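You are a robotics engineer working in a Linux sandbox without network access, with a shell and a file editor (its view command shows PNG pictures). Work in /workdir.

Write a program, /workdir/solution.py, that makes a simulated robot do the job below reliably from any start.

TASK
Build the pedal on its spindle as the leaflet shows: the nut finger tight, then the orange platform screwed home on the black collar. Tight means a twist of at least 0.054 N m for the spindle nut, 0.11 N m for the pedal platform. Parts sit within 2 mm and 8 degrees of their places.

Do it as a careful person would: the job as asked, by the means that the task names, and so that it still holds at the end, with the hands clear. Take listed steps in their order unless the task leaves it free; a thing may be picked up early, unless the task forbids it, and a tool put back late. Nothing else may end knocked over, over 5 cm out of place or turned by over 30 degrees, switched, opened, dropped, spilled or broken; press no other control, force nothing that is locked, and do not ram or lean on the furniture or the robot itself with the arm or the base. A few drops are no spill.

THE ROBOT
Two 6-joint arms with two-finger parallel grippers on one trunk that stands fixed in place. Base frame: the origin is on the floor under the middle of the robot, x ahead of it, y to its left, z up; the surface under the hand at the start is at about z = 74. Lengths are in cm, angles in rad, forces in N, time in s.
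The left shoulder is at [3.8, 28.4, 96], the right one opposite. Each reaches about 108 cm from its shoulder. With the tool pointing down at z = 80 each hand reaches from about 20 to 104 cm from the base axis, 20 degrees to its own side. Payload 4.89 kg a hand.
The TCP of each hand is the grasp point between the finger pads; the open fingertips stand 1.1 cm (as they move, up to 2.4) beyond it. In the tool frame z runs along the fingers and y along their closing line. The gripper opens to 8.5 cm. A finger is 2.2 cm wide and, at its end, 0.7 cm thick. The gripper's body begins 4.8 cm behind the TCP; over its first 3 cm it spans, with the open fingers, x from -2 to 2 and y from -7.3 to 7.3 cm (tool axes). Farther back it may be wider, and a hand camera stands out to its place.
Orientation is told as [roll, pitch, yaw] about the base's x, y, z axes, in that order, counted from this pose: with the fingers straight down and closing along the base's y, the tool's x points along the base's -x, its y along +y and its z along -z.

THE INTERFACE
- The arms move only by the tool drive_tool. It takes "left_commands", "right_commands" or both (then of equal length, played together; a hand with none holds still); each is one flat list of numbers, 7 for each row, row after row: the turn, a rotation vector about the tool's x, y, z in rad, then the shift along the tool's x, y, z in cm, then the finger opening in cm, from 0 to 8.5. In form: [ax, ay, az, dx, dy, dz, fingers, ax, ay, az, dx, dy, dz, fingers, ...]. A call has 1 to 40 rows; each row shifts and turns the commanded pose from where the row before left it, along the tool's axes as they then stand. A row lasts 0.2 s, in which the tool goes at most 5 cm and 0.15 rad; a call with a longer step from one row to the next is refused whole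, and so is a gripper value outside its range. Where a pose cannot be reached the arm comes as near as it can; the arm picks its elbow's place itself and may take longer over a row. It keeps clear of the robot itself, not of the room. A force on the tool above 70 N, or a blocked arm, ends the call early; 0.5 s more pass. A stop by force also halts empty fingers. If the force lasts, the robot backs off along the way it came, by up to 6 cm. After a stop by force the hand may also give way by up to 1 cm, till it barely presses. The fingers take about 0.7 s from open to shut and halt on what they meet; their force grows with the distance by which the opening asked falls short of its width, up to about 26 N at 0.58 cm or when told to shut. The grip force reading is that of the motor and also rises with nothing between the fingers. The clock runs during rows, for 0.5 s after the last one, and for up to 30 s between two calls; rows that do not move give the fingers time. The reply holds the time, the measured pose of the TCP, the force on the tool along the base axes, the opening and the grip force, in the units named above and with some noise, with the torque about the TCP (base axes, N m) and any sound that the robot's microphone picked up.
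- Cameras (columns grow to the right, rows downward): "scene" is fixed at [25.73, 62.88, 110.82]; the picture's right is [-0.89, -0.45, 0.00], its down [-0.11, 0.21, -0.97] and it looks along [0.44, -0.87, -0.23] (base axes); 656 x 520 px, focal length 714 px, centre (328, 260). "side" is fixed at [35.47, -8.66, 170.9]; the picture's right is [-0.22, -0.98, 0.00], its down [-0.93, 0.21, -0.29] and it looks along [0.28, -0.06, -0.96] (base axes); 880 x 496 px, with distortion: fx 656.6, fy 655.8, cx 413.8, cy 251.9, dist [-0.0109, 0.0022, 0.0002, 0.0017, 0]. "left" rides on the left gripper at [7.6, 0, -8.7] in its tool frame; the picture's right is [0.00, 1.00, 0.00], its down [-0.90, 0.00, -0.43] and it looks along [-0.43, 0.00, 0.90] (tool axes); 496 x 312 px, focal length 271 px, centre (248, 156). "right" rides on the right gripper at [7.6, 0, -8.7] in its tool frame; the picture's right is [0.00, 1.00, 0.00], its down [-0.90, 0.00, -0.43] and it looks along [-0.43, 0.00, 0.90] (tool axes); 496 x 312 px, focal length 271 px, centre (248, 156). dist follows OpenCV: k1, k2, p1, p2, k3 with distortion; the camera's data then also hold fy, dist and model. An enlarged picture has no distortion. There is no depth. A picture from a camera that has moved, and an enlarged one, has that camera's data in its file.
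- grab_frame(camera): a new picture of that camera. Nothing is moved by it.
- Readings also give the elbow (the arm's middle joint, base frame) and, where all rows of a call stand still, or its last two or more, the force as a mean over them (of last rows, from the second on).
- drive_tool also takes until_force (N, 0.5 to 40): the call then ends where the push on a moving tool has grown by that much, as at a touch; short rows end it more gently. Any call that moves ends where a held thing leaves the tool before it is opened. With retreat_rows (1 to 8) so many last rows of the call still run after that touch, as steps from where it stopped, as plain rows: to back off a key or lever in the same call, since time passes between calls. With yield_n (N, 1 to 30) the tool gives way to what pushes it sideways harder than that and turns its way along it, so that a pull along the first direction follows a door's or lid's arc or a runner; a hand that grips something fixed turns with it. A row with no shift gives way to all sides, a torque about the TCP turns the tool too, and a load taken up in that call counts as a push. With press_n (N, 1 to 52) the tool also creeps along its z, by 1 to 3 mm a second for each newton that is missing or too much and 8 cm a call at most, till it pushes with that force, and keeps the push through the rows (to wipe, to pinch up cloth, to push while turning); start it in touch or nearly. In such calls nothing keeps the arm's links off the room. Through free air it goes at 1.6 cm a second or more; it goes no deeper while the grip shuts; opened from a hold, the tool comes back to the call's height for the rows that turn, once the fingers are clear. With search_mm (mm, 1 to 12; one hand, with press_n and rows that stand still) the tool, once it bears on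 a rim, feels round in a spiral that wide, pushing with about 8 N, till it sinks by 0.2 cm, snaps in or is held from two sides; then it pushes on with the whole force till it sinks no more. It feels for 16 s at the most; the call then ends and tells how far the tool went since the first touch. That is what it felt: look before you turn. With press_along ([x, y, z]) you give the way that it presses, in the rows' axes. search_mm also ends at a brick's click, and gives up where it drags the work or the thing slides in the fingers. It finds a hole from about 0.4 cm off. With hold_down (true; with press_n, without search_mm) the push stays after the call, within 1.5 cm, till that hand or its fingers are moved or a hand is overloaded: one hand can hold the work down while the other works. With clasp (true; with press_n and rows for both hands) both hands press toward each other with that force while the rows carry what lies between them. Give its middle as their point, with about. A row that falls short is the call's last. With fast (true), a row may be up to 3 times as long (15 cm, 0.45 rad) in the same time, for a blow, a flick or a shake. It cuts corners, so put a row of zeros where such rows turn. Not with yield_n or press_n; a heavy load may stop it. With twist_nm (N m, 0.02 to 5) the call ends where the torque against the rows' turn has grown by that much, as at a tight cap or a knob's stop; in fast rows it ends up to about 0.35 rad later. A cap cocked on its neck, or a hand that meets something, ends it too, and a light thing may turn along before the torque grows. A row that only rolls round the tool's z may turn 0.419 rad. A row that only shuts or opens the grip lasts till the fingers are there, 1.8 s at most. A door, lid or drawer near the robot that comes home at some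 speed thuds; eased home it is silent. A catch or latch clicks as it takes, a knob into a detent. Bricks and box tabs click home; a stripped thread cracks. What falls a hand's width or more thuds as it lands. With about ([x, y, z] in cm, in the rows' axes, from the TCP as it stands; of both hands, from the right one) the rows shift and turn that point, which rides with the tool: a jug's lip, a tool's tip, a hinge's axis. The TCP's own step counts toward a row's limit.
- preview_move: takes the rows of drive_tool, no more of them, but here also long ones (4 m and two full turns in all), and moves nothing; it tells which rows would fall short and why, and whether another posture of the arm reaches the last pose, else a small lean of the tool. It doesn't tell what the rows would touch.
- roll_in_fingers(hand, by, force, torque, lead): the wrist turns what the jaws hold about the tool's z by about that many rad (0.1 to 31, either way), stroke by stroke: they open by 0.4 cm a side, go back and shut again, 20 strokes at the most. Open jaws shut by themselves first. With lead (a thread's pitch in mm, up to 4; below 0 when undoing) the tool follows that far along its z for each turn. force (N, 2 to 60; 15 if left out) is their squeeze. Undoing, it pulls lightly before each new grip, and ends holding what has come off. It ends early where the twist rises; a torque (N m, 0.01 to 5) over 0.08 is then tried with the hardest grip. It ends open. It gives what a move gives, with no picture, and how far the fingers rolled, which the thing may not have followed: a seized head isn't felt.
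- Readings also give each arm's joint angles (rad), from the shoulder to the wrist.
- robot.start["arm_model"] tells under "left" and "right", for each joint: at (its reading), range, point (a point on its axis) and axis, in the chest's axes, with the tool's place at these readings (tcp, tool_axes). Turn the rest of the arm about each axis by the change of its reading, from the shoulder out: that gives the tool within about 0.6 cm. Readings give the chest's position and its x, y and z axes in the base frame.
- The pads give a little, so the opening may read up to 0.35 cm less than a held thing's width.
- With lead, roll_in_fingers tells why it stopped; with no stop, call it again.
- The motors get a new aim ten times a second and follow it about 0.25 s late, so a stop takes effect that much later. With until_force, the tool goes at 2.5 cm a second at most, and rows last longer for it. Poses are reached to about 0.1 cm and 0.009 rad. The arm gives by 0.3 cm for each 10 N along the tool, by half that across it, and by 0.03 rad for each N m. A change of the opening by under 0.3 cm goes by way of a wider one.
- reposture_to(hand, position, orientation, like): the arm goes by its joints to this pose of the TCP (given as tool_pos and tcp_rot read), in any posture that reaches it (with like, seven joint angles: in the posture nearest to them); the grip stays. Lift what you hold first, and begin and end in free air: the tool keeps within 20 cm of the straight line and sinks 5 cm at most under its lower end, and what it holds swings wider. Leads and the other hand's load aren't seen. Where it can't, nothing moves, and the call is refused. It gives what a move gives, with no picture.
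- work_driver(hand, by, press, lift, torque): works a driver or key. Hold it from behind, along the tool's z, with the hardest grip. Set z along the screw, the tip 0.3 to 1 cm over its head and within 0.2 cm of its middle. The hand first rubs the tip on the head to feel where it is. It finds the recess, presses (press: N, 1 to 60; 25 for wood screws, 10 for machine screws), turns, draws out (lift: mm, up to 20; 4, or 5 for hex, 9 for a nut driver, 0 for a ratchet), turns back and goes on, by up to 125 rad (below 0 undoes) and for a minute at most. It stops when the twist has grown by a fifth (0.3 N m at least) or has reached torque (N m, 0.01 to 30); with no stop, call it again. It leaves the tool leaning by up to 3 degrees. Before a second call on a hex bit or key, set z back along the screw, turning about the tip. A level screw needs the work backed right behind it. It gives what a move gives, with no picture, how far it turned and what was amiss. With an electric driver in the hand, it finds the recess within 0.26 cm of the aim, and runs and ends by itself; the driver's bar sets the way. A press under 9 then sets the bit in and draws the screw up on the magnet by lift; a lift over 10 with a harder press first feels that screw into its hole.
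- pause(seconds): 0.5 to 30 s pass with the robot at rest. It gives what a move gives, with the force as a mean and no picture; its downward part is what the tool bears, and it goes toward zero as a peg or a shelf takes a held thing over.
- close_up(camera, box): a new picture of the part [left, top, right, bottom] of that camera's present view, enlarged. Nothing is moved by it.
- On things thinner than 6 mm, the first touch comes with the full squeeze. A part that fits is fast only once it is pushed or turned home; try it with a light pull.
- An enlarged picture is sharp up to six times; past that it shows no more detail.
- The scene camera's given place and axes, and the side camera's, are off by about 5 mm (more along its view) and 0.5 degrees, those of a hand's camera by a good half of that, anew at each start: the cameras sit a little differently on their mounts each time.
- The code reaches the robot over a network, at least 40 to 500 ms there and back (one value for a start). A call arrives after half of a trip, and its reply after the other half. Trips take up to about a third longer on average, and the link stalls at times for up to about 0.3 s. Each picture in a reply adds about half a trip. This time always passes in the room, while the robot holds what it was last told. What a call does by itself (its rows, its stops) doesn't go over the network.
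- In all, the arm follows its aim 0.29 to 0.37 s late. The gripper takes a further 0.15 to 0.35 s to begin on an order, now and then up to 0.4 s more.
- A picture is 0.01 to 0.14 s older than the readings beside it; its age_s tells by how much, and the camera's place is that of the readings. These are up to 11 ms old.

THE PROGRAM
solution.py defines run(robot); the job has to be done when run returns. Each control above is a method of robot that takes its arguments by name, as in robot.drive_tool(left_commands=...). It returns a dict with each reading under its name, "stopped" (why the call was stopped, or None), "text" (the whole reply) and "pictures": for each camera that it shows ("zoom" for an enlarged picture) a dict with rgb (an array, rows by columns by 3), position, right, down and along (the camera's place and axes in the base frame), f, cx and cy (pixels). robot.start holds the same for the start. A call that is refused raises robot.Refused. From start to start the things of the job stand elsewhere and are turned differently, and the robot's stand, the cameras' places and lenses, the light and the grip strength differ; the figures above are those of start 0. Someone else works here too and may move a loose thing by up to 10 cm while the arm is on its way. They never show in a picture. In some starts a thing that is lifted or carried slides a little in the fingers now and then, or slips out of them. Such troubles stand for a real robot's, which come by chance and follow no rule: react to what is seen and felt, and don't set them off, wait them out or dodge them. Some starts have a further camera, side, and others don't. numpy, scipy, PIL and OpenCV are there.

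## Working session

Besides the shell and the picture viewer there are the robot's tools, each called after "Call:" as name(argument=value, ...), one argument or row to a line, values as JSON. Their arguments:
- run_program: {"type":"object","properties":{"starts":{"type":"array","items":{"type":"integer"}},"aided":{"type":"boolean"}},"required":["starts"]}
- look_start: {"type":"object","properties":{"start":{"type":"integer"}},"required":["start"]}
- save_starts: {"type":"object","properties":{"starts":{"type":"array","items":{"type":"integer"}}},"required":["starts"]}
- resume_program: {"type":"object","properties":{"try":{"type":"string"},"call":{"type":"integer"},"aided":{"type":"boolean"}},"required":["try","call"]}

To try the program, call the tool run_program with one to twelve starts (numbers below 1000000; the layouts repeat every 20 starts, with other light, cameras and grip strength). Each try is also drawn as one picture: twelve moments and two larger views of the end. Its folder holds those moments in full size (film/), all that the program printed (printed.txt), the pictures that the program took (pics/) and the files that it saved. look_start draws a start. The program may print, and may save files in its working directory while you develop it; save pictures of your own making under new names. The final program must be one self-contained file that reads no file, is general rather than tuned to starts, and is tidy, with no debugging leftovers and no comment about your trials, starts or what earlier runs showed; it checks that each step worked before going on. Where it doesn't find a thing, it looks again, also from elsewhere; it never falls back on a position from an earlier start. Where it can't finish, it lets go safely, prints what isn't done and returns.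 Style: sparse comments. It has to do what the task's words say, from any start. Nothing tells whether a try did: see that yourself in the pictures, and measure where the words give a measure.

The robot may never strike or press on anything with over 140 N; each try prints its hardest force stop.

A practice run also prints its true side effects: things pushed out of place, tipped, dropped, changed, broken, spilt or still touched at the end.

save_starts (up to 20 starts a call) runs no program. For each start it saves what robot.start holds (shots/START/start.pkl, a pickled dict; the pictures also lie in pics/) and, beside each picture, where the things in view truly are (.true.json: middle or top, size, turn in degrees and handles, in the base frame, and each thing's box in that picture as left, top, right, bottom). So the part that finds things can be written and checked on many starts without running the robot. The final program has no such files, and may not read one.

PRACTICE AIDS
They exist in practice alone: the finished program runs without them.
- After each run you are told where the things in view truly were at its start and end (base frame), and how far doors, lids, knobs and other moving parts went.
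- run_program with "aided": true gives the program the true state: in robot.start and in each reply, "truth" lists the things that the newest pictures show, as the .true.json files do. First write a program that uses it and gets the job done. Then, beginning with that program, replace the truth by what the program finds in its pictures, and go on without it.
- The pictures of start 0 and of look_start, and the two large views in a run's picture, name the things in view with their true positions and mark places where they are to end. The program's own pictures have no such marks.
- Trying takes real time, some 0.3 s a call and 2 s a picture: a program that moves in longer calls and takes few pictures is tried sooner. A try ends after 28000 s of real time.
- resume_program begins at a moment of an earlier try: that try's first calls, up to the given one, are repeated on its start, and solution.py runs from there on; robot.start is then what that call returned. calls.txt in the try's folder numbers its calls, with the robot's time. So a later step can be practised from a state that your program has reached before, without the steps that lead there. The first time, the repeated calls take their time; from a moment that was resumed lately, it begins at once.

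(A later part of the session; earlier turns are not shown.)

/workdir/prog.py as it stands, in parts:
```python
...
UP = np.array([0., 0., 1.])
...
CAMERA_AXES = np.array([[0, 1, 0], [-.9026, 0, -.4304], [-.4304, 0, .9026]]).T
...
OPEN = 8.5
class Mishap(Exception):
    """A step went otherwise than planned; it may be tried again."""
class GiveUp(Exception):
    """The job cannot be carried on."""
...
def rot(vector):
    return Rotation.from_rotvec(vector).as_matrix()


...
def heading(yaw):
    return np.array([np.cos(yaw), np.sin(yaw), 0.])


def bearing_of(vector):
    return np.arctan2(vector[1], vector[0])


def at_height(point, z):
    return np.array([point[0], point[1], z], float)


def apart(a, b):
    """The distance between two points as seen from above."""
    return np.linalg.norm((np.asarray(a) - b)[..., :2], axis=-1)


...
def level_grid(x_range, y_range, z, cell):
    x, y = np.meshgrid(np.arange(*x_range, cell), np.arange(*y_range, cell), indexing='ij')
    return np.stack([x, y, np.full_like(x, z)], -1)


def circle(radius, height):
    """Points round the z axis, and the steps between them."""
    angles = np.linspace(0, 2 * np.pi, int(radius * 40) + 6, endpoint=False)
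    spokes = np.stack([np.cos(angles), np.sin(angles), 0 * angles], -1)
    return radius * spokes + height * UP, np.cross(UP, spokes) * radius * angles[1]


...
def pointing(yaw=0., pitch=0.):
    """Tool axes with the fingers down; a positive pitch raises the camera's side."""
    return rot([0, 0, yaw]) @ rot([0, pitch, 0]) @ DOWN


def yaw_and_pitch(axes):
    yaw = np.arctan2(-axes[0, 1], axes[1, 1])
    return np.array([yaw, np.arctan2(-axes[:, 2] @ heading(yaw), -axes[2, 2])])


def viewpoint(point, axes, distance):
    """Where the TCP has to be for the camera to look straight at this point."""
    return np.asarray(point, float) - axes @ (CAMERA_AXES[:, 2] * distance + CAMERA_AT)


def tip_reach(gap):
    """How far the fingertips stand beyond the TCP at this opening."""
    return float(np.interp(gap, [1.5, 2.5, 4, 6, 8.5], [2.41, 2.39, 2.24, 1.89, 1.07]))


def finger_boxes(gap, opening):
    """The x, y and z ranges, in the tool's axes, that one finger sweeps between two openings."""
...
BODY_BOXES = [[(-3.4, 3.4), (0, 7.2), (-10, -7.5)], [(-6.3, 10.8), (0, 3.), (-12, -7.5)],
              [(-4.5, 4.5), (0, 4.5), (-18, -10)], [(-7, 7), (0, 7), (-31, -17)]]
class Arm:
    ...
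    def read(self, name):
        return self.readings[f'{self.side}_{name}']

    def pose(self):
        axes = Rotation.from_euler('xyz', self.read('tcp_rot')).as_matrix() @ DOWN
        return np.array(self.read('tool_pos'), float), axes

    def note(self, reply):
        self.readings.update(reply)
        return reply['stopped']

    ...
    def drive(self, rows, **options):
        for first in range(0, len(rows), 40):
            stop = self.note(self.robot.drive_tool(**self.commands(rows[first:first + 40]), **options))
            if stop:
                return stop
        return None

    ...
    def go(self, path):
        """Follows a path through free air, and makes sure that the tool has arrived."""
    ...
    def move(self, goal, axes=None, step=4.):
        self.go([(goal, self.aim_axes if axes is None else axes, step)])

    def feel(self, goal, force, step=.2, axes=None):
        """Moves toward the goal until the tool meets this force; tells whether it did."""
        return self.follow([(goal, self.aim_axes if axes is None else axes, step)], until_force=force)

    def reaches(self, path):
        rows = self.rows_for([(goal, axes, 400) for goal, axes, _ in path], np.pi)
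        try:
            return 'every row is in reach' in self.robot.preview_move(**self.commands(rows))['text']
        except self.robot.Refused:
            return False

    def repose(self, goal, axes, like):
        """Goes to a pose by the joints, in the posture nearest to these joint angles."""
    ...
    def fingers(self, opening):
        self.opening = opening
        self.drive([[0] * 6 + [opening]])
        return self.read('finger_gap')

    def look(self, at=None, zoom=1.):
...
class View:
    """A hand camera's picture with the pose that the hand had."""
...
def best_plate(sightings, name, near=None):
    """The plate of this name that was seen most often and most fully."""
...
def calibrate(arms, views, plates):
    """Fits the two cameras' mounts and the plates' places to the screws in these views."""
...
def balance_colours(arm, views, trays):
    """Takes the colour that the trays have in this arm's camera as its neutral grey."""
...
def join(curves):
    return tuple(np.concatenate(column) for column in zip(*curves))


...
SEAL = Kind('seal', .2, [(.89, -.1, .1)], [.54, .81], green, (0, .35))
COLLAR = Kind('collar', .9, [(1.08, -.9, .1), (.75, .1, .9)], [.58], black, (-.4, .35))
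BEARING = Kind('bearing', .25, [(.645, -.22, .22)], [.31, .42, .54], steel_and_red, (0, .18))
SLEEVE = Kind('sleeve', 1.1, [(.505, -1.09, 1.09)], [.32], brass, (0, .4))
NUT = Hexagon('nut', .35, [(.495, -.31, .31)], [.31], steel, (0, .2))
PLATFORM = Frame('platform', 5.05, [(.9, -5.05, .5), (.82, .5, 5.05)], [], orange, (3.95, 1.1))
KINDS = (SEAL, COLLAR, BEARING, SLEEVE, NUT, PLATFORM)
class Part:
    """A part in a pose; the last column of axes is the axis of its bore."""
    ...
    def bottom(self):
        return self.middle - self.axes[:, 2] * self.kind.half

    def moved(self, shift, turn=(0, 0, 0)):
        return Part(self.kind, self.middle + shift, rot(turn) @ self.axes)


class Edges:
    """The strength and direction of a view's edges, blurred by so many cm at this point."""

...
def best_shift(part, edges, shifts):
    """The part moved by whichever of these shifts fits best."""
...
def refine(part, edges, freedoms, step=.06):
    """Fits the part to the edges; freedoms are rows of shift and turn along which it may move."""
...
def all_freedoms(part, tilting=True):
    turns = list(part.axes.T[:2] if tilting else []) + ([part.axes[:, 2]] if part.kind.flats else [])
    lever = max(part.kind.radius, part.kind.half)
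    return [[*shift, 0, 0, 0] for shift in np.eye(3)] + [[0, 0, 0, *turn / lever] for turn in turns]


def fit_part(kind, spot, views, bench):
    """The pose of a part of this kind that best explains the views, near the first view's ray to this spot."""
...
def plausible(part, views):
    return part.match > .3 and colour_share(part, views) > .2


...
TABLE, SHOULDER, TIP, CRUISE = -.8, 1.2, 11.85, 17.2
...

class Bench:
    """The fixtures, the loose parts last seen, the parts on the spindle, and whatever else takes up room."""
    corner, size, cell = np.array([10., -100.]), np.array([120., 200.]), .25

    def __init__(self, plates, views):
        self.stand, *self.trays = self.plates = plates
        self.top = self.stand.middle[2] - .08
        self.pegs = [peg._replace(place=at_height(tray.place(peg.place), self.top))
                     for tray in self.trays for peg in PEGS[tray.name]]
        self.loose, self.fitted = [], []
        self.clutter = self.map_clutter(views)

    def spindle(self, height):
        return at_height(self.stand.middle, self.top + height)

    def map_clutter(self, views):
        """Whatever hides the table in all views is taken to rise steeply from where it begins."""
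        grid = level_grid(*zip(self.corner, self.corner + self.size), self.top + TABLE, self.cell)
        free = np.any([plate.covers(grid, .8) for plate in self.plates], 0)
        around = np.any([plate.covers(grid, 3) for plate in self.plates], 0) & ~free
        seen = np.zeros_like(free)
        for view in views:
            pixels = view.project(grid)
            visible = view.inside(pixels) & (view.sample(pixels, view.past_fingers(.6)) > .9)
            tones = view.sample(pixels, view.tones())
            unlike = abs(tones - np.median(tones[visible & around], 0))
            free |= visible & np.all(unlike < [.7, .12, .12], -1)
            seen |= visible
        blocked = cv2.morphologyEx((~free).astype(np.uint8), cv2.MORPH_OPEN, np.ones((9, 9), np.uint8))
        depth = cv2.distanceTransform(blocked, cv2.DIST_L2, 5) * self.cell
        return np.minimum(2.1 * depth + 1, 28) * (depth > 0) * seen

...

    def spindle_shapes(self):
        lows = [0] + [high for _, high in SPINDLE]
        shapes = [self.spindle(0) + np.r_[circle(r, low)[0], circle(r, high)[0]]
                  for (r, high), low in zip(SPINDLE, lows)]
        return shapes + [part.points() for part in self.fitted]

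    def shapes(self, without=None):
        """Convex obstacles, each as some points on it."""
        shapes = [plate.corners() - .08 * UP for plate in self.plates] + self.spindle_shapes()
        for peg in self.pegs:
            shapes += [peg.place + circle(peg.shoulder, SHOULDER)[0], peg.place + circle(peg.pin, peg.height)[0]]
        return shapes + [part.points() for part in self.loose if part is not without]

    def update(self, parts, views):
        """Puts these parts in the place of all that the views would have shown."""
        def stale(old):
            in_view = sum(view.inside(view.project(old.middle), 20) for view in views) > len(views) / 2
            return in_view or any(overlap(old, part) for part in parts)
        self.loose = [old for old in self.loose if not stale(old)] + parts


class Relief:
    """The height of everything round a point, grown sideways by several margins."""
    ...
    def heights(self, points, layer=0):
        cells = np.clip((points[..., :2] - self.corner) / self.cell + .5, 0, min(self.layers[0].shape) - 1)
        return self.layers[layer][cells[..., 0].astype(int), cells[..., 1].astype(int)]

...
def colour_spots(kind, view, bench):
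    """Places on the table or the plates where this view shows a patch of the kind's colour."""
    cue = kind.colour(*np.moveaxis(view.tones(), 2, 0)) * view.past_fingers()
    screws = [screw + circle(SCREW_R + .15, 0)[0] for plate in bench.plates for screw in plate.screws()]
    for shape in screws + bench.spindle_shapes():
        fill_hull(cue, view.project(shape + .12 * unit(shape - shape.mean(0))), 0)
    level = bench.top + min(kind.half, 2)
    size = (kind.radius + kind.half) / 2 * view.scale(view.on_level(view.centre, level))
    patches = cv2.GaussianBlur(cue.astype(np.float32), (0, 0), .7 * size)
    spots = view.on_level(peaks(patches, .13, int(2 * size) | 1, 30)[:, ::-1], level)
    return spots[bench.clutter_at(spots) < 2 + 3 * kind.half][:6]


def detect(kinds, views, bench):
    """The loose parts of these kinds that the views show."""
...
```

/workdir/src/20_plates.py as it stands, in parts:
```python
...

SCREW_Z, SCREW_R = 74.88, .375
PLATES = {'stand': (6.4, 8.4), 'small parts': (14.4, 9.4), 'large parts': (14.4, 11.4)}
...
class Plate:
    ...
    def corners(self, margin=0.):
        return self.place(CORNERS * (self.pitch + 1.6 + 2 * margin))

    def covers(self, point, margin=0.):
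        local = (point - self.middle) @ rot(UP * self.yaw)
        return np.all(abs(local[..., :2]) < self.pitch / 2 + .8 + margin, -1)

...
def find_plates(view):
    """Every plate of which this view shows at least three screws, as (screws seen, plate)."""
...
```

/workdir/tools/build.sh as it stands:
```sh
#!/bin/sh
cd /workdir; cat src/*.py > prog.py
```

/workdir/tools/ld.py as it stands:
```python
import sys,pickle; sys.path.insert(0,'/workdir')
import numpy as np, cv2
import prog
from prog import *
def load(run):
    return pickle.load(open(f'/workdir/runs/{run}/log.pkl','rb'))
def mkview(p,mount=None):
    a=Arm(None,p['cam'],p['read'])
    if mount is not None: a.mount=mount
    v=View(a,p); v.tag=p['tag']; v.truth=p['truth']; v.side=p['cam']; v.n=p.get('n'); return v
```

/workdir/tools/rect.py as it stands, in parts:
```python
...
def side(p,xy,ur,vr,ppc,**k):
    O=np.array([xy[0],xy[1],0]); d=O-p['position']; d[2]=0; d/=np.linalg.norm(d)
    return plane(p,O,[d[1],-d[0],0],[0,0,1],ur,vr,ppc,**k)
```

View /workdir/view/a.png

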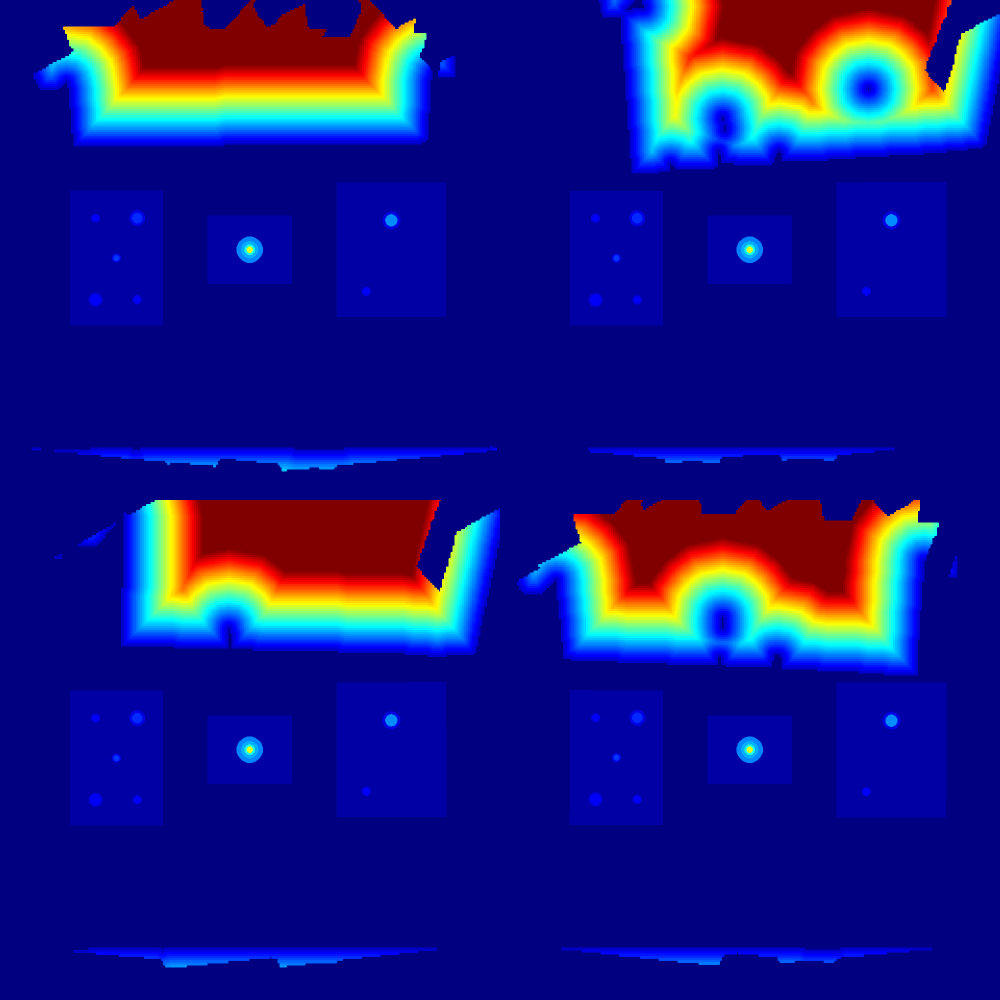

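```bash
cd /workdir; python3 - <<'E'
s=open('src/50_bench.py').read()
s=s.replace("self.top = self.stand.middle[2] - .08","self.top = self.stand.middle[2] - SCREW_HEAD")
s=s.replace("plate.corners() - .08 * UP","plate.corners() - SCREW_HEAD * UP")
s=s.replace('''            free |= visible & np.all(unlike < [.7, .12, .12], -1)
            seen |= visible
        blocked = cv2.morphologyEx((~free).astype(np.uint8), cv2.MORPH_OPEN, np.ones((9, 9), np.uint8))
''','''            free |= without_specks(visible & np.all(unlike < [.7, .12, .12], -1), 7) > 0
            seen |= visible
        blocked = without_specks(~free, 9)
''')
s=s.replace('''class Bench:''','''def without_specks(mask, size):
    return cv2.morphologyEx(mask.astype(np.uint8), cv2.MORPH_OPEN, np.ones((size, size), np.uint8))


class Bench:''')
s=s.replace("level = bench.top + min(kind.half, 2)","level = bench.top + kind.half")
open('src/50_bench.py','w').write(s)
s=open('src/20_plates.py').read()
s=s.replace("SCREW_Z, SCREW_R = 74.88, .375","SCREW_Z, SCREW_R, SCREW_HEAD = 74.9, .375, .1")
open('src/20_plates.py','w').write(s)
E
cat > src/60_grasps.py <<'E'
# ---- Choosing grasps

FINGER_HALF, TIP_CLEARANCE, LOWEST_PITCH, HIGHEST_PITCH = 1.1, .07, -.66, .92
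Grasp = namedtuple('Grasp', 'tcp axes opening')


class Load:
    """A part in the fingers, in the tool's axes."""

    def __init__(self, part, tcp, tool):
        self.kind, self.middle, self.axes = part.kind, (part.middle - tcp) @ tool, tool.T @ part.axes
        self.gap = part.kind.width

    def part(self, tcp, tool):
        return Part(self.kind, tcp + tool @ self.middle, tool @ self.axes)

    def upright_pitch(self):
        return np.arctan2(self.axes[0, 2], -self.axes[2, 2])

    def upright_at(self, point, yaw):
        """The tool's pose that holds the part upright with its lower end at this point."""
        axes = pointing(yaw, self.upright_pitch())
        return point - axes @ (self.middle - self.kind.half * self.axes[:, 2]), axes


def gripper_points(gap, opening):
    """Points on those faces of the gripper that can be its underside, in the tool's axes."""
    points = []
    for box, spacing in zip(finger_boxes(gap, opening) + BODY_BOXES, (.15, .25, .4, .5, .5, .5, .8, 1.2)):
        x, y, z = (np.linspace(low, high, int((high - low) / spacing) + 2) for low, high in box)
        points += [*itertools.product(x, y, z[-1:]), *itertools.product(x[[0, -1]], y, z[:-1])]
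    return np.r_[points, np.array(points) * [1, -1, 1]]


def closing_yaws(part, step=.09):
    """Yaws at which the fingers close squarely across the part."""
    if abs(part.axes[2, 2]) < .99:
        yaws = bearing_of(part.axes[:, 2]) + np.array([0, np.pi])
    elif part.kind.flats:
        yaws = bearing_of(part.axes[:, 0]) + np.pi / 2 + np.linspace(0, 2 * np.pi, part.kind.flats, endpoint=False)
    else:
        yaws = np.arange(-2.34, 2.4, step)
    return [yaw for yaw in wrap(yaws) if abs(yaw) < 2.4 or abs(part.axes[2, 2]) < .99]


def grasp_at(part, axes, aside, depth, floor):
    """The TCP that has the part's grip point so far aside and so far behind the tips, or as deep as the floor lets."""
    kind = part.kind
    tips = part.middle + part.axes[:, 2] * kind.grip_at + axes @ [-aside, 0, depth]
    short = floor + TIP_CLEARANCE - (tips[2] - FINGER_HALF * abs(axes[2, 0]))
    return tips - axes[:, 2] * (tip_reach(kind.width) + max(short, 0) / -axes[2, 2])


def openings(kind):
    return [(kind.width + extra, gripper_points(kind.width, kind.width + extra)) for extra in (1., .6)]


def mounting_grasp(part, bench, relief):
    """The best grasp from straight above with which the part can go onto the spindle, if there is one."""
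    if part.tilt > .01:
        return None
    kind, floor, options = part.kind, bench.floor_under(part), []
    for opening, points in openings(kind):
        for yaw, aside in itertools.product(closing_yaws(part), [0] if kind.flats else [0, -.3, .3]):
            axes = pointing(yaw)
            tcp = grasp_at(part, axes, aside, kind.grip_depth, floor)
            room = relief.room(tcp + points @ axes.T)
            if room:
                merit = np.log(room) + 1.5 * opening - .2 * abs(yaw) - 3 * abs(aside)
                options.append((merit, Grasp(tcp, axes, opening)))
    return max(options, key=lambda option: option[0])[1] if options else None


def purchase(load):
    """The length over which the part touches the pads."""
    kind = load.kind
    along = np.linspace(*kind.cylinders[0][1:], 21)
    x, _, z = (load.middle + along[:, None] * load.axes[:, 2]).T
    return np.mean((abs(x) < FINGER_HALF - .12) & (z < tip_reach(kind.width) - .06)) * np.ptp(along)


def setting_down(load, inverted):
    """The pitch at which to set the load down, how far it then leans, and how far it is above the fingers' ends."""
    kind, upright = load.kind, load.upright_pitch()
    wanted = upright + np.pi * np.array([-.5, .5] if inverted else [-1, 0, 1] if kind.reversible else [0])
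    wanted = wrap(wanted)
    pitches = np.clip(wanted, LOWEST_PITCH, HIGHEST_PITCH)
    best = np.argmin(abs(wanted - pitches))
    axes = pointing(0, pitches[best])
    fingers_end = axes[2, 2] * tip_reach(kind.width) - FINGER_HALF * abs(axes[2, 0])
    drop = load.part(np.zeros(3), axes).points()[:, 2].min() - fingers_end + TIP_CLEARANCE
    return pitches[best], abs(wanted - pitches)[best], max(drop, 0)


def shifting_grasps(part, bench, relief):
    """Grasps, best first, by which the part can be set down again more upright and in the open."""
    kind, floor, options = part.kind, bench.floor_under(part), []
    may_lean = .7 if kind.half < .5 * kind.radius else .12
    sweeps = openings(kind)
    for yaw, pitch in itertools.product(closing_yaws(part, .26), np.linspace(LOWEST_PITCH, HIGHEST_PITCH, 13) - .0017):
        axes = pointing(yaw, pitch)
        for aside in np.linspace(-1.4, 1.4, 15):
            tcp = grasp_at(part, axes, aside, .5, floor)
            load = Load(part, tcp, axes)
            hold = purchase(load) / min(np.ptp(kind.cylinders[0][1:]), .8)
            if hold < .6:
                continue
            put_pitch, lean, drop = setting_down(load, part.tilt > 2.3)
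            if lean > may_lean or drop > .7:
                continue
            for opening, points in sweeps:
                room = relief.room(tcp + points @ axes.T)
                if room:
                    merit = .5 * np.log(room) + opening + 2 * min(hold, 1) - 2 * drop - 1.5 * lean \
                        - .5 * abs(aside) - .4 * abs(pitch) - .4 * abs(put_pitch) - .1 * abs(yaw)
                    options.append((merit, Grasp(tcp, axes, opening)))
    return [grasp for _, grasp in sorted(options, key=lambda option: -option[0])]


def free_places(load, pitch, near, bench, relief):
    """Poses, nearest first, at which the load can be let go on open, level ground."""
    kind, points = load.kind, gripper_points(load.kind.width, load.kind.width + 1)
    spots = (near * [1, 1, 0] + level_grid((-18, 12), (-15, 15), 0, 1.5)).reshape(-1, 3)
    around = np.concatenate([circle(r, 0)[0] for r in np.arange(0, 2.2 + max(kind.radius, kind.half), .4)])
    for spot in sorted(spots, key=lambda spot: apart(spot, near - [4, 0, 0])):
        floors = relief.heights(spot + around)
        if np.ptp(floors) > .01 or floors.max() > bench.top + .01:
            continue
        upright = viewless = at_height(spot, floors[0] + TIP_CLEARANCE + tip_reach(kind.width))
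        if relief.room(upright + points @ pointing().T) < .4:
            continue
        for yaw in sorted(np.arange(-2.4, 2.5, .4), key=abs):
            axes = pointing(yaw, pitch)
            lowest = min(load.part(np.zeros(3), axes).points()[:, 2].min(), (points @ axes[2]).min() - TIP_CLEARANCE)
            tcp = at_height(spot - axes @ load.middle, floors[0] - lowest)
            if relief.room(tcp + points @ axes.T) > .4:
                yield tcp, axes


E
python3 - <<'E'
s=open('/workdir/src/60_grasps.py').read()
s=s.replace("upright = viewless = ","upright = ").replace(", 13) - .0017)",", 13))").replace("-.66, .92\n","-.66, .924\n")
open('/workdir/src/60_grasps.py','w').write(s)
s=open('/workdir/src/50_bench.py').read()
s=s.replace('''    def spindle_shapes(self):''','''    def floor_under(self, part):
        return self.top + (0 if any(plate.covers(part.middle, .3) for plate in self.plates) else TABLE)

    def spindle_shapes(self):''')
open('/workdir/src/50_bench.py','w').write(s)
E
cat > src/70_hand.py <<'E'
# ---- What a hand can do at the bench

GLANCES = [(0, 0), (-.9, 0), (.9, 0), (0, .4), (-1.6, .2), (1.6, .2), (-.5, .6), (.5, .6)]
NUDGES = [np.zeros(3)] * 2 + [radius * heading(yaw) for radius in (.12, .22) for yaw in (0, np.pi, 1.6, -1.6)]


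class Hand(Arm):
    bench = load = None

    def route(self, goal, axes):
        """Waypoints up to a safe height, across, and down to this pose."""
        safe = self.bench.top + CRUISE
        if self.load:
            safe += max(0, self.load.middle[2] + self.load.kind.half - 3.5)
        start, end = (at_height(point, max(point[2], safe)) for point in (self.aim, goal))
        halfway = pointing(*(yaw_and_pitch(self.aim_axes) + yaw_and_pitch(axes)) / 2)
        return [(start, self.aim_axes, 2.5), ((start + end) / 2, halfway, 4.), (end, axes, 4.), (goal, axes, 2.5)]

    def travel(self, goal, axes):
        self.go(self.route(goal, axes))
        self.check_load()

    def park(self):
        self.travel(self.bench.spindle(29) + [-18, 32 * self.sign, 0], pointing())

    def check_load(self):
        if self.load and self.read('finger_gap') < self.load.gap - .35:
            self.load = None
            raise Mishap('the part has slipped out')

    def held(self):
        return self.load.part(*self.pose())

    def glance(self, point, zoom, distance=28.):
        """Three pictures of this point, from sides on which nothing stands in the way."""
        relief = Relief(self.bench, point)

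        def hidden(angles):
            ray = point - np.arange(1.8, 14, .3)[:, None] * (pointing(*angles) @ CAMERA_AXES[:, 2])
            return np.any(relief.heights(ray) > np.maximum(ray[:, 2], point[2] + 2))
        points, views = gripper_points(OPEN, OPEN), []
        poses = [(viewpoint(point, pointing(*angles), distance), pointing(*angles))
                 for angles in sorted(GLANCES, key=hidden)]
        poses = [(at_height(tcp, max(tcp[2], self.bench.top + CRUISE - 1)), axes) for tcp, axes in poses]
        poses = [(tcp, axes) for tcp, axes in poses if relief.room(tcp + points @ axes.T) > .4][:3]
        self.opening = OPEN
        for tcp, axes in sorted(poses, key=lambda pose: yaw_and_pitch(pose[1])[0] * -np.sign(self.aim_axes[0, 1] + 1e-6) * -1):
            self.travel(tcp, axes)
            views.append(self.look(point, zoom))
        return views

    def locate(self, kind, wanted, tray):
        """Looks for a loose part of this kind: on its tray, then farther and farther round it."""
        bench = self.bench
        steps = [(0, 0), (-12, 0), (0, -13), (0, 13), (-14, -18), (-14, 18), (0, -26), (0, 26), (8, 0), (-22, 0)]
        places = [tray.middle + [*step, 0] for step in steps]
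        for place in places:
            views = self.glance(at_height(place, bench.top + 1), 1.8)
            bench.update(detect(wanted, views, bench), views)
            for rough in sorted((p for p in bench.loose if p.kind is kind), key=lambda p: p.tilt - p.match):
                bench.loose.remove(rough)
                views = self.glance(rough.middle, kind.zoom, 27 if kind.half < 2 else 25)
                rivals = [fit_part(other, rough.middle, views, bench) for other in wanted if other.lookalike(kind)]
                part = max(rivals, key=lambda p: p.evidence)
                if plausible(part, views):
                    bench.loose.append(part)
                    if part.kind is kind:
                        return part
        raise GiveUp(f'the {kind.name} is nowhere to be seen')

    def pick(self, part, grasp):
        kind = part.kind
        self.opening = grasp.opening
        self.travel(grasp.tcp + 4 * UP, grasp.axes)
        view = self.look(part.middle, min(kind.zoom, 4))
        now = refine(part, [Edges(view, part.middle, .03 * kind.grain)], np.eye(6)[:2], .06)
        if apart(now.middle, part.middle) > .25 or not plausible(now, [view]):
            raise Mishap('the part has been moved')
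        self.move(grasp.tcp + 2.2 * UP, step=1.)
        self.feel(grasp.tcp, 4, .3)
        if self.pose()[0][2] > grasp.tcp[2] + .25:
            raise Mishap('something is in the way of the fingers')
        self.fingers(kind.width - .25)
        gap = self.fingers(0)
        if not -.25 < gap - kind.width < .25:
            raise Mishap('the fingers have missed the part')
        self.bench.loose.remove(part)
        self.load = Load(part, *self.pose())
        self.load.middle[1], self.load.gap = 0, gap
        self.measure_load()
        self.move(self.aim + (4.2 if kind is PLATFORM else 2.2) * UP, step=.5)
        self.check_load()

    def measure_load(self, other_views=()):
        """Finds out how the part now lies in the fingers."""
        part, (tcp, tool), kind = self.held(), self.pose(), self.load.kind
        views = [self.look(part.middle, 1.5 if kind is PLATFORM else 4), *other_views]
        grip = part.middle + part.axes[:, 2] * kind.grip_at
        edges = [Edges(view, part.middle, .03 * kind.grain) for view in views]
        slides = np.linspace(-.9, .9, 31)[:, None] * tool[:, 2]
        guesses = [best_shift(part.swung(grip, tool[:, 1] * angle), edges, slides)
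                   for angle in np.linspace(-.3, .3, 7) / kind.grain]
        guess = max(guesses, key=lambda p: p.evidence - .1 * np.linalg.norm(p.middle - part.middle))
        lever = max(kind.radius, kind.half)
        freedoms = [[*tool[:, 0], 0, 0, 0], [*tool[:, 2], 0, 0, 0], [0, 0, 0, *tool[:, 1] / lever]]
        edges = [Edges(view, part.middle, .015 * kind.grain) for view in views]
        found = refine(guess, edges, freedoms, .04)
        if found.match > .25:
            gap, self.load = self.load.gap, Load(found, tcp, tool)
            self.load.gap = gap
        return found

    def let_go(self):
        width = self.load.kind.width if self.load else self.read('finger_gap')
        self.load = None
        self.fingers(min(OPEN, width + .9))

    def set_down(self, inverted=False):
        """Sets what the hand holds down on open ground."""
        near = self.held().middle
        pitch = setting_down(self.load, inverted)[0]
        places = free_places(self.load, pitch, near, self.bench, Relief(self.bench, near))
        for tcp, axes in itertools.islice(places, 40):
            if self.reaches(self.route(tcp, axes)):
                self.travel(tcp + 1.5 * UP, axes)
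                self.feel(tcp - .05 * UP, 3)
                return self.let_go()
        raise GiveUp(f'there is no room to set the {self.load.kind.name} down')

    def fetch(self, kind, wanted, tray):
        """Takes up a part of this kind, upright and from above; one that lies awkwardly is first moved."""
        for _ in range(5):
            part = self.locate(kind, wanted, tray)
            relief = Relief(self.bench, part.middle, part)
            grasp = mounting_grasp(part, self.bench, relief)
            if grasp:
                return self.pick(part, grasp)
            grasps = (g for g in shifting_grasps(part, self.bench, relief)[:60] if self.reaches(self.route(*g[:2])))
            grasp = next(grasps, None)
            if not grasp:
                raise Mishap(f'the {kind.name} lies where the fingers cannot take it')
            self.pick(part, grasp)
            self.set_down(part.tilt > 2.3)
        raise Mishap(f'the {kind.name} does not stay upright')

    def slide_on(self, seat, yaw=0., force=5., slack=.3):
        """Lowers the load over the spindle until it bears; tells whether that was at its seat."""
        bench, height = self.bench, TIP + .4
        for nudge in NUDGES:
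            self.move(*self.load.upright_at(bench.spindle(height) + nudge, yaw), step=.4)
            self.feel(self.load.upright_at(bench.spindle(seat - .3) + nudge, yaw)[0], force)
            self.check_load()
            height = self.held().bottom()[2] - bench.top
            if height < seat + slack:
                return True
            self.move(self.aim + .4 * UP, step=.4)
            self.measure_load()
            height += .4
        return False

    def inspect(self, kind, lowest):
        """The part of this kind that sits on the spindle at this height or above, if there is one."""
        point, views = self.bench.spindle(lowest + kind.half), []
        self.opening = OPEN
        for yaw in (-.5, .5) if self.aim_axes[0, 1] > 0 else (.5, -.5):
            axes = pointing(yaw, -.55)
            tcp = viewpoint(point, axes, 27)
            self.travel(at_height(tcp, max(tcp[2], self.bench.top + CRUISE)), axes)
            views.append(self.look(point + UP * (kind is not PLATFORM), min(kind.zoom, 4)))
        edges = [Edges(view, point, .03 * kind.grain) for view in views]
        rises = np.arange(-.2, max(TIP - lowest, 1) + .2, .04)[:, None] * UP
        stances = [axes for axes in kind.stances() if axes[2, 2] > .99]
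        part = max((best_shift(Part(kind, point, axes), edges, rises) for axes in stances), key=lambda p: p.evidence)
        part = refine(part, [Edges(view, point, .02 * kind.grain) for view in views], all_freedoms(part), .04)
        return part if plausible(part, views) and apart(part.middle, point) < .5 else None

    def roll(self, angle, step=.4, lead=0., **options):
        """Turns about the tool's z, sinking by lead for each turn; tells why it stopped, if it did."""
        n, sink = int(np.ceil(abs(angle) / step)), lead * angle / (2 * np.pi)
        stop = self.drive([[0, 0, angle / n, 0, 0, sink / n, self.opening]] * n, **options)
        self.aim, self.aim_axes = self.aim + sink * self.aim_axes[:, 2], self.aim_axes @ rot([0, 0, angle])
        if stop:
            self.aim, self.aim_axes = self.pose()
        return stop

    def twist(self, readings):
        """The mean twist with which the tool is tightening."""
        values = []
        for _ in range(readings):
            self.note(self.robot.pause(seconds=.5))
            values.append(self.read('wrist_torque')[2])
        return np.mean(values)

    def tighten(self, goal, most, step=.04):
        """Turns on in small steps until the twist has reached the goal; gives the twist at the end."""
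        for _ in range(int(most / step)):
            self.roll(step)
            if self.read('wrist_torque')[2] > goal - .04 and self.twist(5) > goal:
                break
        return self.twist(6)


E
python3 - <<'E'
s=open('/workdir/src/70_hand.py').read()
s=s.replace('''        for tcp, axes in sorted(poses, key=lambda pose: yaw_and_pitch(pose[1])[0] * -np.sign(self.aim_axes[0, 1] + 1e-6) * -1):
''','''        poses.sort(key=lambda pose: yaw_and_pitch(pose[1])[0], reverse=yaw_and_pitch(self.aim_axes)[0] > 0)
        for tcp, axes in poses:
''')
s=s.replace("reverse=yaw_and_pitch(self.aim_axes)[0] > 0","reverse=bool(yaw_and_pitch(self.aim_axes)[0] > 0)")
s=s.replace("if other.lookalike(kind)]","if other is kind\n                          or {other, kind} == {BEARING, NUT}]")
open('/workdir/src/70_hand.py','w').write(s)
s=open('/workdir/src/40_parts.py').read()
s=s.replace('''        return Part(self.kind, self.middle + shift, rot(turn) @ self.axes)
''','''        return Part(self.kind, self.middle + shift, rot(turn) @ self.axes)

    def swung(self, pivot, turn):
        return self.moved(pivot + rot(turn) @ (self.middle - pivot) - self.middle, turn)
''')
open('/workdir/src/40_parts.py','w').write(s)
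E
cat > src/80_job.py <<'E'
# ---- The job

STACK = [(SEAL, 5.55), (COLLAR, 5.95), (BEARING, 7.8), (SLEEVE, 8.3), (BEARING, 10.5)]
NUT_SEAT, PLATFORM_SEAT, THREAD_PITCH = 11.05, 6.95, .1
NUT_TWIST, PLATFORM_TWIST = .054, .11
TOUR = [(4, 0, -.35, 32), (14, -1.1, 0, 30), (5, 0, 0, 29), (16, 0, .45, 31), (6, 1.1, 0, 29), (15, .5, -.35, 32)]


class Job:
    def __init__(self, robot):
        readings = dict(robot.start)
        self.robot = robot
        self.hands = self.left, self.right = [Hand(robot, side, readings) for side in ('left', 'right')]
        self.bench, self.todo = None, [kind for kind, _ in STACK] + [NUT, PLATFORM]

    def wanted(self):
        return list(dict.fromkeys(self.todo))

    def find_stand(self):
        sightings = [s for hand in self.hands for s in find_plates(View(hand, self.robot.start['pictures'][hand.side]))]
        for (x, y), hand in itertools.product([(52, 16), (66, 20), (52, 40), (40, 16)], self.hands):
            if any(count == 4 and plate.name == 'stand' for count, plate in sightings):
                break
            hand.move(np.array([x, y * hand.sign, 112.]), pointing())
            sightings += find_plates(hand.look())
        if not best_plate(sightings, 'stand'):
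            raise GiveUp('the stand is nowhere to be seen')
        return best_plate(sightings, 'stand').middle

    def survey(self):
        """Both cameras tour the plates, which gives their places and the cameras' exact mounts."""
        middle, views = self.find_stand(), []
        for hand in self.hands:
            hand.move(at_height(hand.aim, max(hand.aim[2], middle[2] + 29)))
        for nearer in (0, 3, -3):
            for hand, other in itertools.permutations(self.hands):
                other.move(middle + [-18, 32 * other.sign, 29], pointing())
                for aside, yaw, pitch, distance in TOUR:
                    axes = pointing(yaw * hand.sign, pitch)
                    hand.move(viewpoint(middle + [-nearer, aside * hand.sign, 0], axes, distance), axes)
                    views.append(hand.look())
            sightings = [s for view in views for s in find_plates(view)]
            plates = [best_plate(sightings, name, middle) for name in PLATES]
            if all(plates) and calibrate(self.hands, views, plates):
                for hand in self.hands:
                    balance_colours(hand, views, plates[1:])
                self.bench = self.left.bench = self.right.bench = Bench(plates, views)
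                return self.right.park()
        raise GiveUp('the stand and the trays could not be measured')

    def recover(self, hand):
        """Gets a hand clear after a mishap, with nothing in it."""
        if hand.load and hand.read('finger_gap') > hand.load.gap - .35:
            if apart(hand.held().middle, self.bench.spindle(0)) > .5 or hand.held().bottom()[2] > self.bench.top + TIP - .5:
                hand.move(hand.aim + 2 * UP, step=.5)
                hand.set_down()
        hand.let_go()

    def stack(self, kind, seat):
        hand, bench = self.left, self.bench
        for _ in range(6):
            try:
                hand.fetch(kind, self.wanted(), bench.trays[0])
                hand.travel(*hand.load.upright_at(bench.spindle(TIP + 1), 0))
                hand.measure_load()
                if not hand.slide_on(seat, slack=.5 if kind is SEAL else .3):
                    raise Mishap(f'the {kind.name} does not go on')
                hand.let_go()
            except Mishap:
                self.recover(hand)
            part = hand.inspect(kind, seat)
            if part and part.bottom()[2] < bench.top + seat + .15 and part.tilt < .12:
                return bench.fitted.append(Part(kind, bench.spindle(seat + kind.half), np.eye(3)))
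            if part:
                raise GiveUp(f'the {kind.name} is stuck')
        raise GiveUp(f'the {kind.name} would not go onto the spindle')

    def screw_nut(self):
        hand, bench = self.right, self.bench
        first_yaw = bearing_of(bench.spindle(0) - [3.8, -28.4, 0]) + 2.8
        for _ in range(6):
            try:
                hand.fetch(NUT, self.wanted(), bench.trays[1])
                hand.travel(*hand.load.upright_at(bench.spindle(TIP + 1), 0))
                hand.roll(-first_yaw)
                hand.measure_load()
                if not hand.slide_on(TIP - .15, first_yaw, 3):
                    raise Mishap('the nut does not go on')
                break
            except Mishap:
                self.recover(hand)
        stroke = 5 * np.pi / 3
        hand.roll(stroke, .3, THREAD_PITCH)
        z = hand.aim[2]
        hand.feel(hand.aim + .4 * UP, 3, .08)
        hand.move(at_height(hand.aim, z), step=.2)
        tips = hand.held().bottom()[2] - bench.top
        for i in range(10):
            hand.load = None
            hand.fingers(2.)
            hand.roll(-stroke)
            tips -= .083 * (i > 0)
            hand.move(bench.spindle(max(tips, NUT_SEAT) + .15 + tip_reach(1)), pointing(first_yaw))
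            hand.fingers(.75)
            if hand.roll(stroke, .3, THREAD_PITCH, twist_nm=.05):
                hand.fingers(0)
                if hand.tighten(.09, .5) > .075:
                    break
        hand.fingers(2.)
        part = hand.inspect(NUT, NUT_SEAT)
        bench.fitted.append(part)

    def hold_pose(self):
        yaw = -.5
        axes = pointing(yaw + np.pi, 1.45)
        return self.bench.spindle(6.15) - axes[:, 2] * 1.61, axes, heading(yaw)

    def screw_platform(self):
        hand, holder, bench = self.right, self.left, self.bench
        grip, hold_axes, ahead = self.hold_pose()
        holder.opening = 5.
        far = at_height(grip - 16 * ahead, bench.top + 21)
        holder.move(far + 4 * UP, pointing())
        holder.repose(far, hold_axes, [.5, .2, 0, 1.7, .3, -1.57, 0])
        holder.move(at_height(grip - 10 * ahead, bench.top + 11.2), hold_axes)
        yaw = np.pi / 2
        for _ in range(6):
            try:
                hand.fetch(PLATFORM, self.wanted(), bench.trays[1])
                hand.travel(*hand.load.upright_at(bench.spindle(TIP + .8), yaw))
                hand.measure_load([holder.look(bench.spindle(TIP + 2), 3)])
                if not hand.slide_on(PLATFORM_SEAT + .4, yaw, slack=.6):
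                    raise Mishap('the platform does not go on')
                break
            except Mishap:
                self.recover(hand)
        hand.load = None
        hand.fingers(3.4)
        holder.move(grip - 4 * ahead, step=2.)
        holder.feel(grip, 6, .6)
        holder.fingers(2.)
        holder.fingers(0)
        height = PLATFORM_SEAT + .4
        for _ in range(14):
            hand.move(bench.spindle(height + 10.1 - 2.2 + 2.41), pointing(yaw), 1.5)
            hand.fingers(0)
            height = max(height - .05, PLATFORM_SEAT)
            if hand.roll(np.pi, .3, THREAD_PITCH, twist_nm=.07):
                twist = hand.tighten(.16, 1.2)
                if twist > .12:
                    break
            hand.fingers(3.4)
            hand.move(hand.aim + 3.2 * UP)
            hand.roll(yaw_and_pitch(hand.aim_axes)[0] - yaw)
        holder.fingers(5)
        holder.move(grip - 10 * ahead)
        hand.fingers(3.4)
        hand.inspect(PLATFORM, PLATFORM_SEAT)

    def build(self):
        self.survey()
        for kind, seat in STACK:
            self.stack(kind, seat)
            self.todo.remove(kind)
        self.left.park()
        self.screw_nut()
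        self.todo.remove(NUT)
        self.right.park()
        self.screw_platform()
        self.todo.remove(PLATFORM)
        self.right.park()


def run(robot):
    job = Job(robot)
    try:
        job.build()
    except (GiveUp, Mishap) as trouble:
        print(f'Not done: {", ".join(kind.name for kind in job.todo)} ({trouble}).')
E
tools/build.sh; python3 -c "import prog"
cat > devrun.py <<'E'
"""Dev wrapper: traces calls of the program and logs pictures."""
import functools, time, traceback, pickle, numpy as np
def fmt(x):
    n=type(x).__name__
    if n=='Part':
        return f"<{x.kind.name} {np.round(x.middle,2).tolist()} tilt{np.degrees(x.tilt):.0f} yaw{np.degrees(np.arctan2(x.axes[1,0],x.axes[0,0])):.0f} m{x.match:.2f} e{x.evidence:.1f}>"
    if n in('Kind','Hexagon','Frame'): return x.name
    if n=='Grasp': return f"G({np.round(x.tcp,2).tolist()} {fmt(x.axes)} op{x.opening:.2f})"
    if n in('Hand','Arm'): return x.side
    if isinstance(x,np.ndarray):
        if x.shape==(3,3):
            yaw=np.arctan2(-x[0,1],x[1,1]); return f"yp({yaw:.2f},{np.arctan2(-x[0,2]*np.cos(yaw)-x[1,2]*np.sin(yaw),-x[2,2]):.2f})"
        return str(np.round(x,2).tolist()) if x.size<8 else f'arr{x.shape}'
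    if isinstance(x,(float,np.floating)): return f'{x:.3f}'
    if isinstance(x,(list,tuple)): return '['+', '.join(fmt(i) for i in x[:7])+(f' ..{len(x)}' if len(x)>7 else '')+']'
    if isinstance(x,str): return x[:70]
    if x is None or isinstance(x,(int,bool,np.bool_)): return str(x)
    return n
class Spy:
    def __init__(s,robot):
        s._r=robot; s.start=robot.start; s.Refused=robot.Refused; s.log=[]; s.stack=[]; s.n=0; s.seen={}
        s.last={k:v for k,v in robot.start.items() if k not in('pictures','arm_model','truth','text')}
        s.truth=robot.start.get('truth')
    def __getattr__(s,name):
        f=getattr(s._r,name)
        def call(**k):
            s.n+=1; r=f(**k)
            s.last.update({a:b for a,b in r.items() if a not in('pictures','arm_model','truth','text')})
            snd=[l for l in r['text'].split('\n') if 'sound' in l.lower()]
            if snd: print('      SOUND',snd)
            if r.get('stopped') and 'as much as was asked' not in r['stopped']: print('      STOP',name,r['stopped'][:230])
            for c,p in (r.get('pictures') or {}).items():
                s.truth=r.get('truth')
                s.log.append(dict(p,cam=k.get('camera'),read=dict(s.last),truth=r.get('truth'),tag='/'.join(s.stack[-2:]),n=s.n))
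            return r
        return call
def short(t): return f"{t['name'].split()[-1]} {t['centre']} y{t['yaw']:.0f} t{t['tilt']}"
def install(P,spy,trace,quiet=()):
    def wrap(owner,name):
        f=getattr(owner,name)
        @functools.wraps(f)
        def g(*a,**k):
            d=len(spy.stack); hand=a[0] if a and type(a[0]).__name__=='Hand' else None
            args=', '.join(fmt(x) for x in a if x is not hand and type(x).__name__ not in('Job','Bench','Relief'))
            head=f"{' '*d}{hand.side[0]+'.' if hand else ''}{name}({args[:170]}{' '+fmt(list(k.items())) if k else ''})"
            if name not in quiet: print(f"n{spy.n} t{spy.last['clock']:.0f} {head}")
            spy.stack.append(name); t=time.process_time(); n0=len(spy.log)
            try: r=f(*a,**k)
            except BaseException as e:
                print(f"n{spy.n} {head} RAISED {type(e).__name__} {str(e)[:150]}"); raise
            finally: spy.stack.pop()
            out=f"n{spy.n} t{spy.last['clock']:.0f} {head if name in quiet else ' '*d+name} -> {fmt(r)}"
            if hand:
                h=hand.side; L=spy.last
                out+=f" | at {L[h+'_tool_pos']} d{(hand.pose()[0]-hand.aim).round(2).tolist()} F{L[h+'_contact_force']} Tz{L[h+'_wrist_torque'][2]} gap{L[h+'_finger_gap']}/{L[h+'_grip_force']}"
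                if hand.load and name in('measure_load','pick'): out+=f" load{hand.load.middle.round(2).tolist()} p{hand.load.upright_pitch():.3f}"
            if len(spy.log)>n0 and name not in('survey','stack','fetch','screw_nut','screw_platform'): out+=f" pic{len(spy.log)-1}"
            if type(r).__name__=='Part' and spy.truth:
                tt=[t for t in spy.truth if r.kind.name in t['name']]
                if tt: out+=' TRUE '+short(min(tt,key=lambda t:np.linalg.norm(t['centre']-r.middle)))
            if time.process_time()-t>3 and name in quiet: out+=f' cpu{time.process_time()-t:.0f}'
            print(out); return r
        setattr(owner,name,g)
    for n in trace:
        owner=next((o for o in(P.Job,P.Hand,P) if hasattr(o,n)),None)
        if owner is not None: wrap(owner,n)
LOUD='survey stack screw_nut screw_platform fetch pick set_down slide_on recover tighten'.split()
QUIET='calibrate locate detect mounting_grasp measure_load feel fingers inspect roll twist repose'.split()
def main(robot,P,body=None,loud=(),quiet=()):
    spy=Spy(robot); jobs=[]
    init=P.Job.__init__
    def i2(s,r): init(s,r); jobs.append(s)
    P.Job.__init__=i2
    install(P,spy,LOUD+QUIET+list(loud)+list(quiet),QUIET+list(quiet))
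    try: (body or P.run)(spy)
    except Exception: traceback.print_exc(); print(traceback.format_exc())
    finally:
        j=jobs[0] if jobs else None; st=None
        if j is not None and j.bench is not None:
            st=dict(plates=[(p.name,p.middle,p.yaw) for p in j.bench.plates],clutter=j.bench.clutter.astype(np.float16),cams={h.side:(h.mount,h.grey) for h in j.hands})
            print('PLATES',[(p.middle.round(3).tolist(),round(p.yaw,4)) for p in j.bench.plates])
        pickle.dump(dict(log=spy.log,state=st),open('log.pkl','wb'))
        print('END clock',spy.last['clock'],'calls',spy.n,'pics',len(spy.log))
E
cat > solution.py <<'E'
import sys; sys.path.insert(0,'/workdir')
import prog, devrun
def run(robot): devrun.main(robot, prog)
E
cat > tools/t_plan.py <<'E'
import sys,time; sys.path.insert(0,'/workdir/tools')
from ld import *
from devrun import fmt
for s in (11,14,15,18):
    D=load(f'012_start{s}')['log']
    rd=dict(D[0]['read']); arms={h:Hand(None,h,rd) for h in('left','right')}
    def mk(p):
        rd.update(p['read']); v=View(arms[p['cam']],p); v.truth=p['truth']; return v
    views=[mk(p) for p in D if p['tag']=='cal']
    sight=[x for v in views for x in find_plates(v)]
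    plates=[best_plate(sight,n) for n in PLATES]
    calibrate(list(arms.values()),views,plates)
    for a in arms.values(): balance_colours(a,views,plates[1:])
    B=Bench(plates,views); print('==',s)
    Z=[p for p in D if p['tag'] not in('cal','tray')]
    for i in range(0,len(Z),3):
        vs=[mk(p) for p in Z[i:i+3]]; kind=[k for k in KINDS if k.name in Z[i]['tag']][0]
        t=time.time(); f=detect([kind],vs,B); print(kind.name,fmt(f),round(time.time()-t,1))
        B.loose+=f[:1]
    for part in B.loose:
        R=Relief(B,part.middle,part); t=time.time(); g=mounting_grasp(part,B,R); print(fmt(part),fmt(g),round(time.time()-t,1))
        if not g:
            t=time.time(); G=shifting_grasps(part,B,R); print('   ',len(G),round(time.time()-t,1))
            for g in G[:3]:
                l=Load(part,*g[:2]); sd=setting_down(l,part.tilt>2.3); print('    ',fmt(g),l.middle.round(2),round(purchase(l),2),np.round(sd,2),R.room(g.tcp+gripper_points(part.kind.width,g.opening)@g.axes.T),fmt(next(free_places(l,sd[0],part.middle,B,R),None)))
E
python3 tools/t_plan.py
```

```text
== 11
seal [<seal [63.19, 11.51, 76.21] tilt0 yaw-0 m0.60 e7.0>] 0.6
collar [<collar [71.56, 12.69, 75.92] tilt90 yaw-90 m0.53 e5.1>] 0.9
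bearing [<bearing [63.08, 8.03, 75.06] tilt0 yaw-0 m0.76 e7.8>] 0.5
bearing [<bearing [68.35, 6.08, 75.06] tilt0 yaw-0 m0.75 e7.6>] 0.4
bearing [<bearing [68.37, 6.1, 75.06] tilt0 yaw0 m0.75 e5.4>] 0.4
nut [<nut [67.68, -26.68, 75.16] tilt0 yaw53 m0.62 e3.2>] 0.4
platform [<platform [72.66, -23.99, 81.06] tilt0 yaw-180 m0.52 e26.9>] 3.4
<seal [63.19, 11.51, 76.21] tilt0 yaw-0 m0.60 e7.0> G([63.19, 11.51, 78.27] yp(-1.17,0.00) op2.78) 0.1
<collar [71.56, 12.69, 75.92] tilt90 yaw-90 m0.53 e5.1> None 0.0
    0 0.0
<bearing [63.08, 8.03, 75.06] tilt0 yaw-0 m0.76 e7.8> G([63.08, 8.03, 77.29] yp(1.62,0.00) op2.29) 0.1
<bearing [68.35, 6.08, 75.06] tilt0 yaw-0 m0.75 e7.6> None 0.1
    0 0.3
<bearing [68.37, 6.1, 75.06] tilt0 yaw0 m0.75 e5.4> None 0.1
    0 0.3
<nut [67.68, -26.68, 75.16] tilt0 yaw53 m0.62 e3.2> None 0.0
    12 0.1
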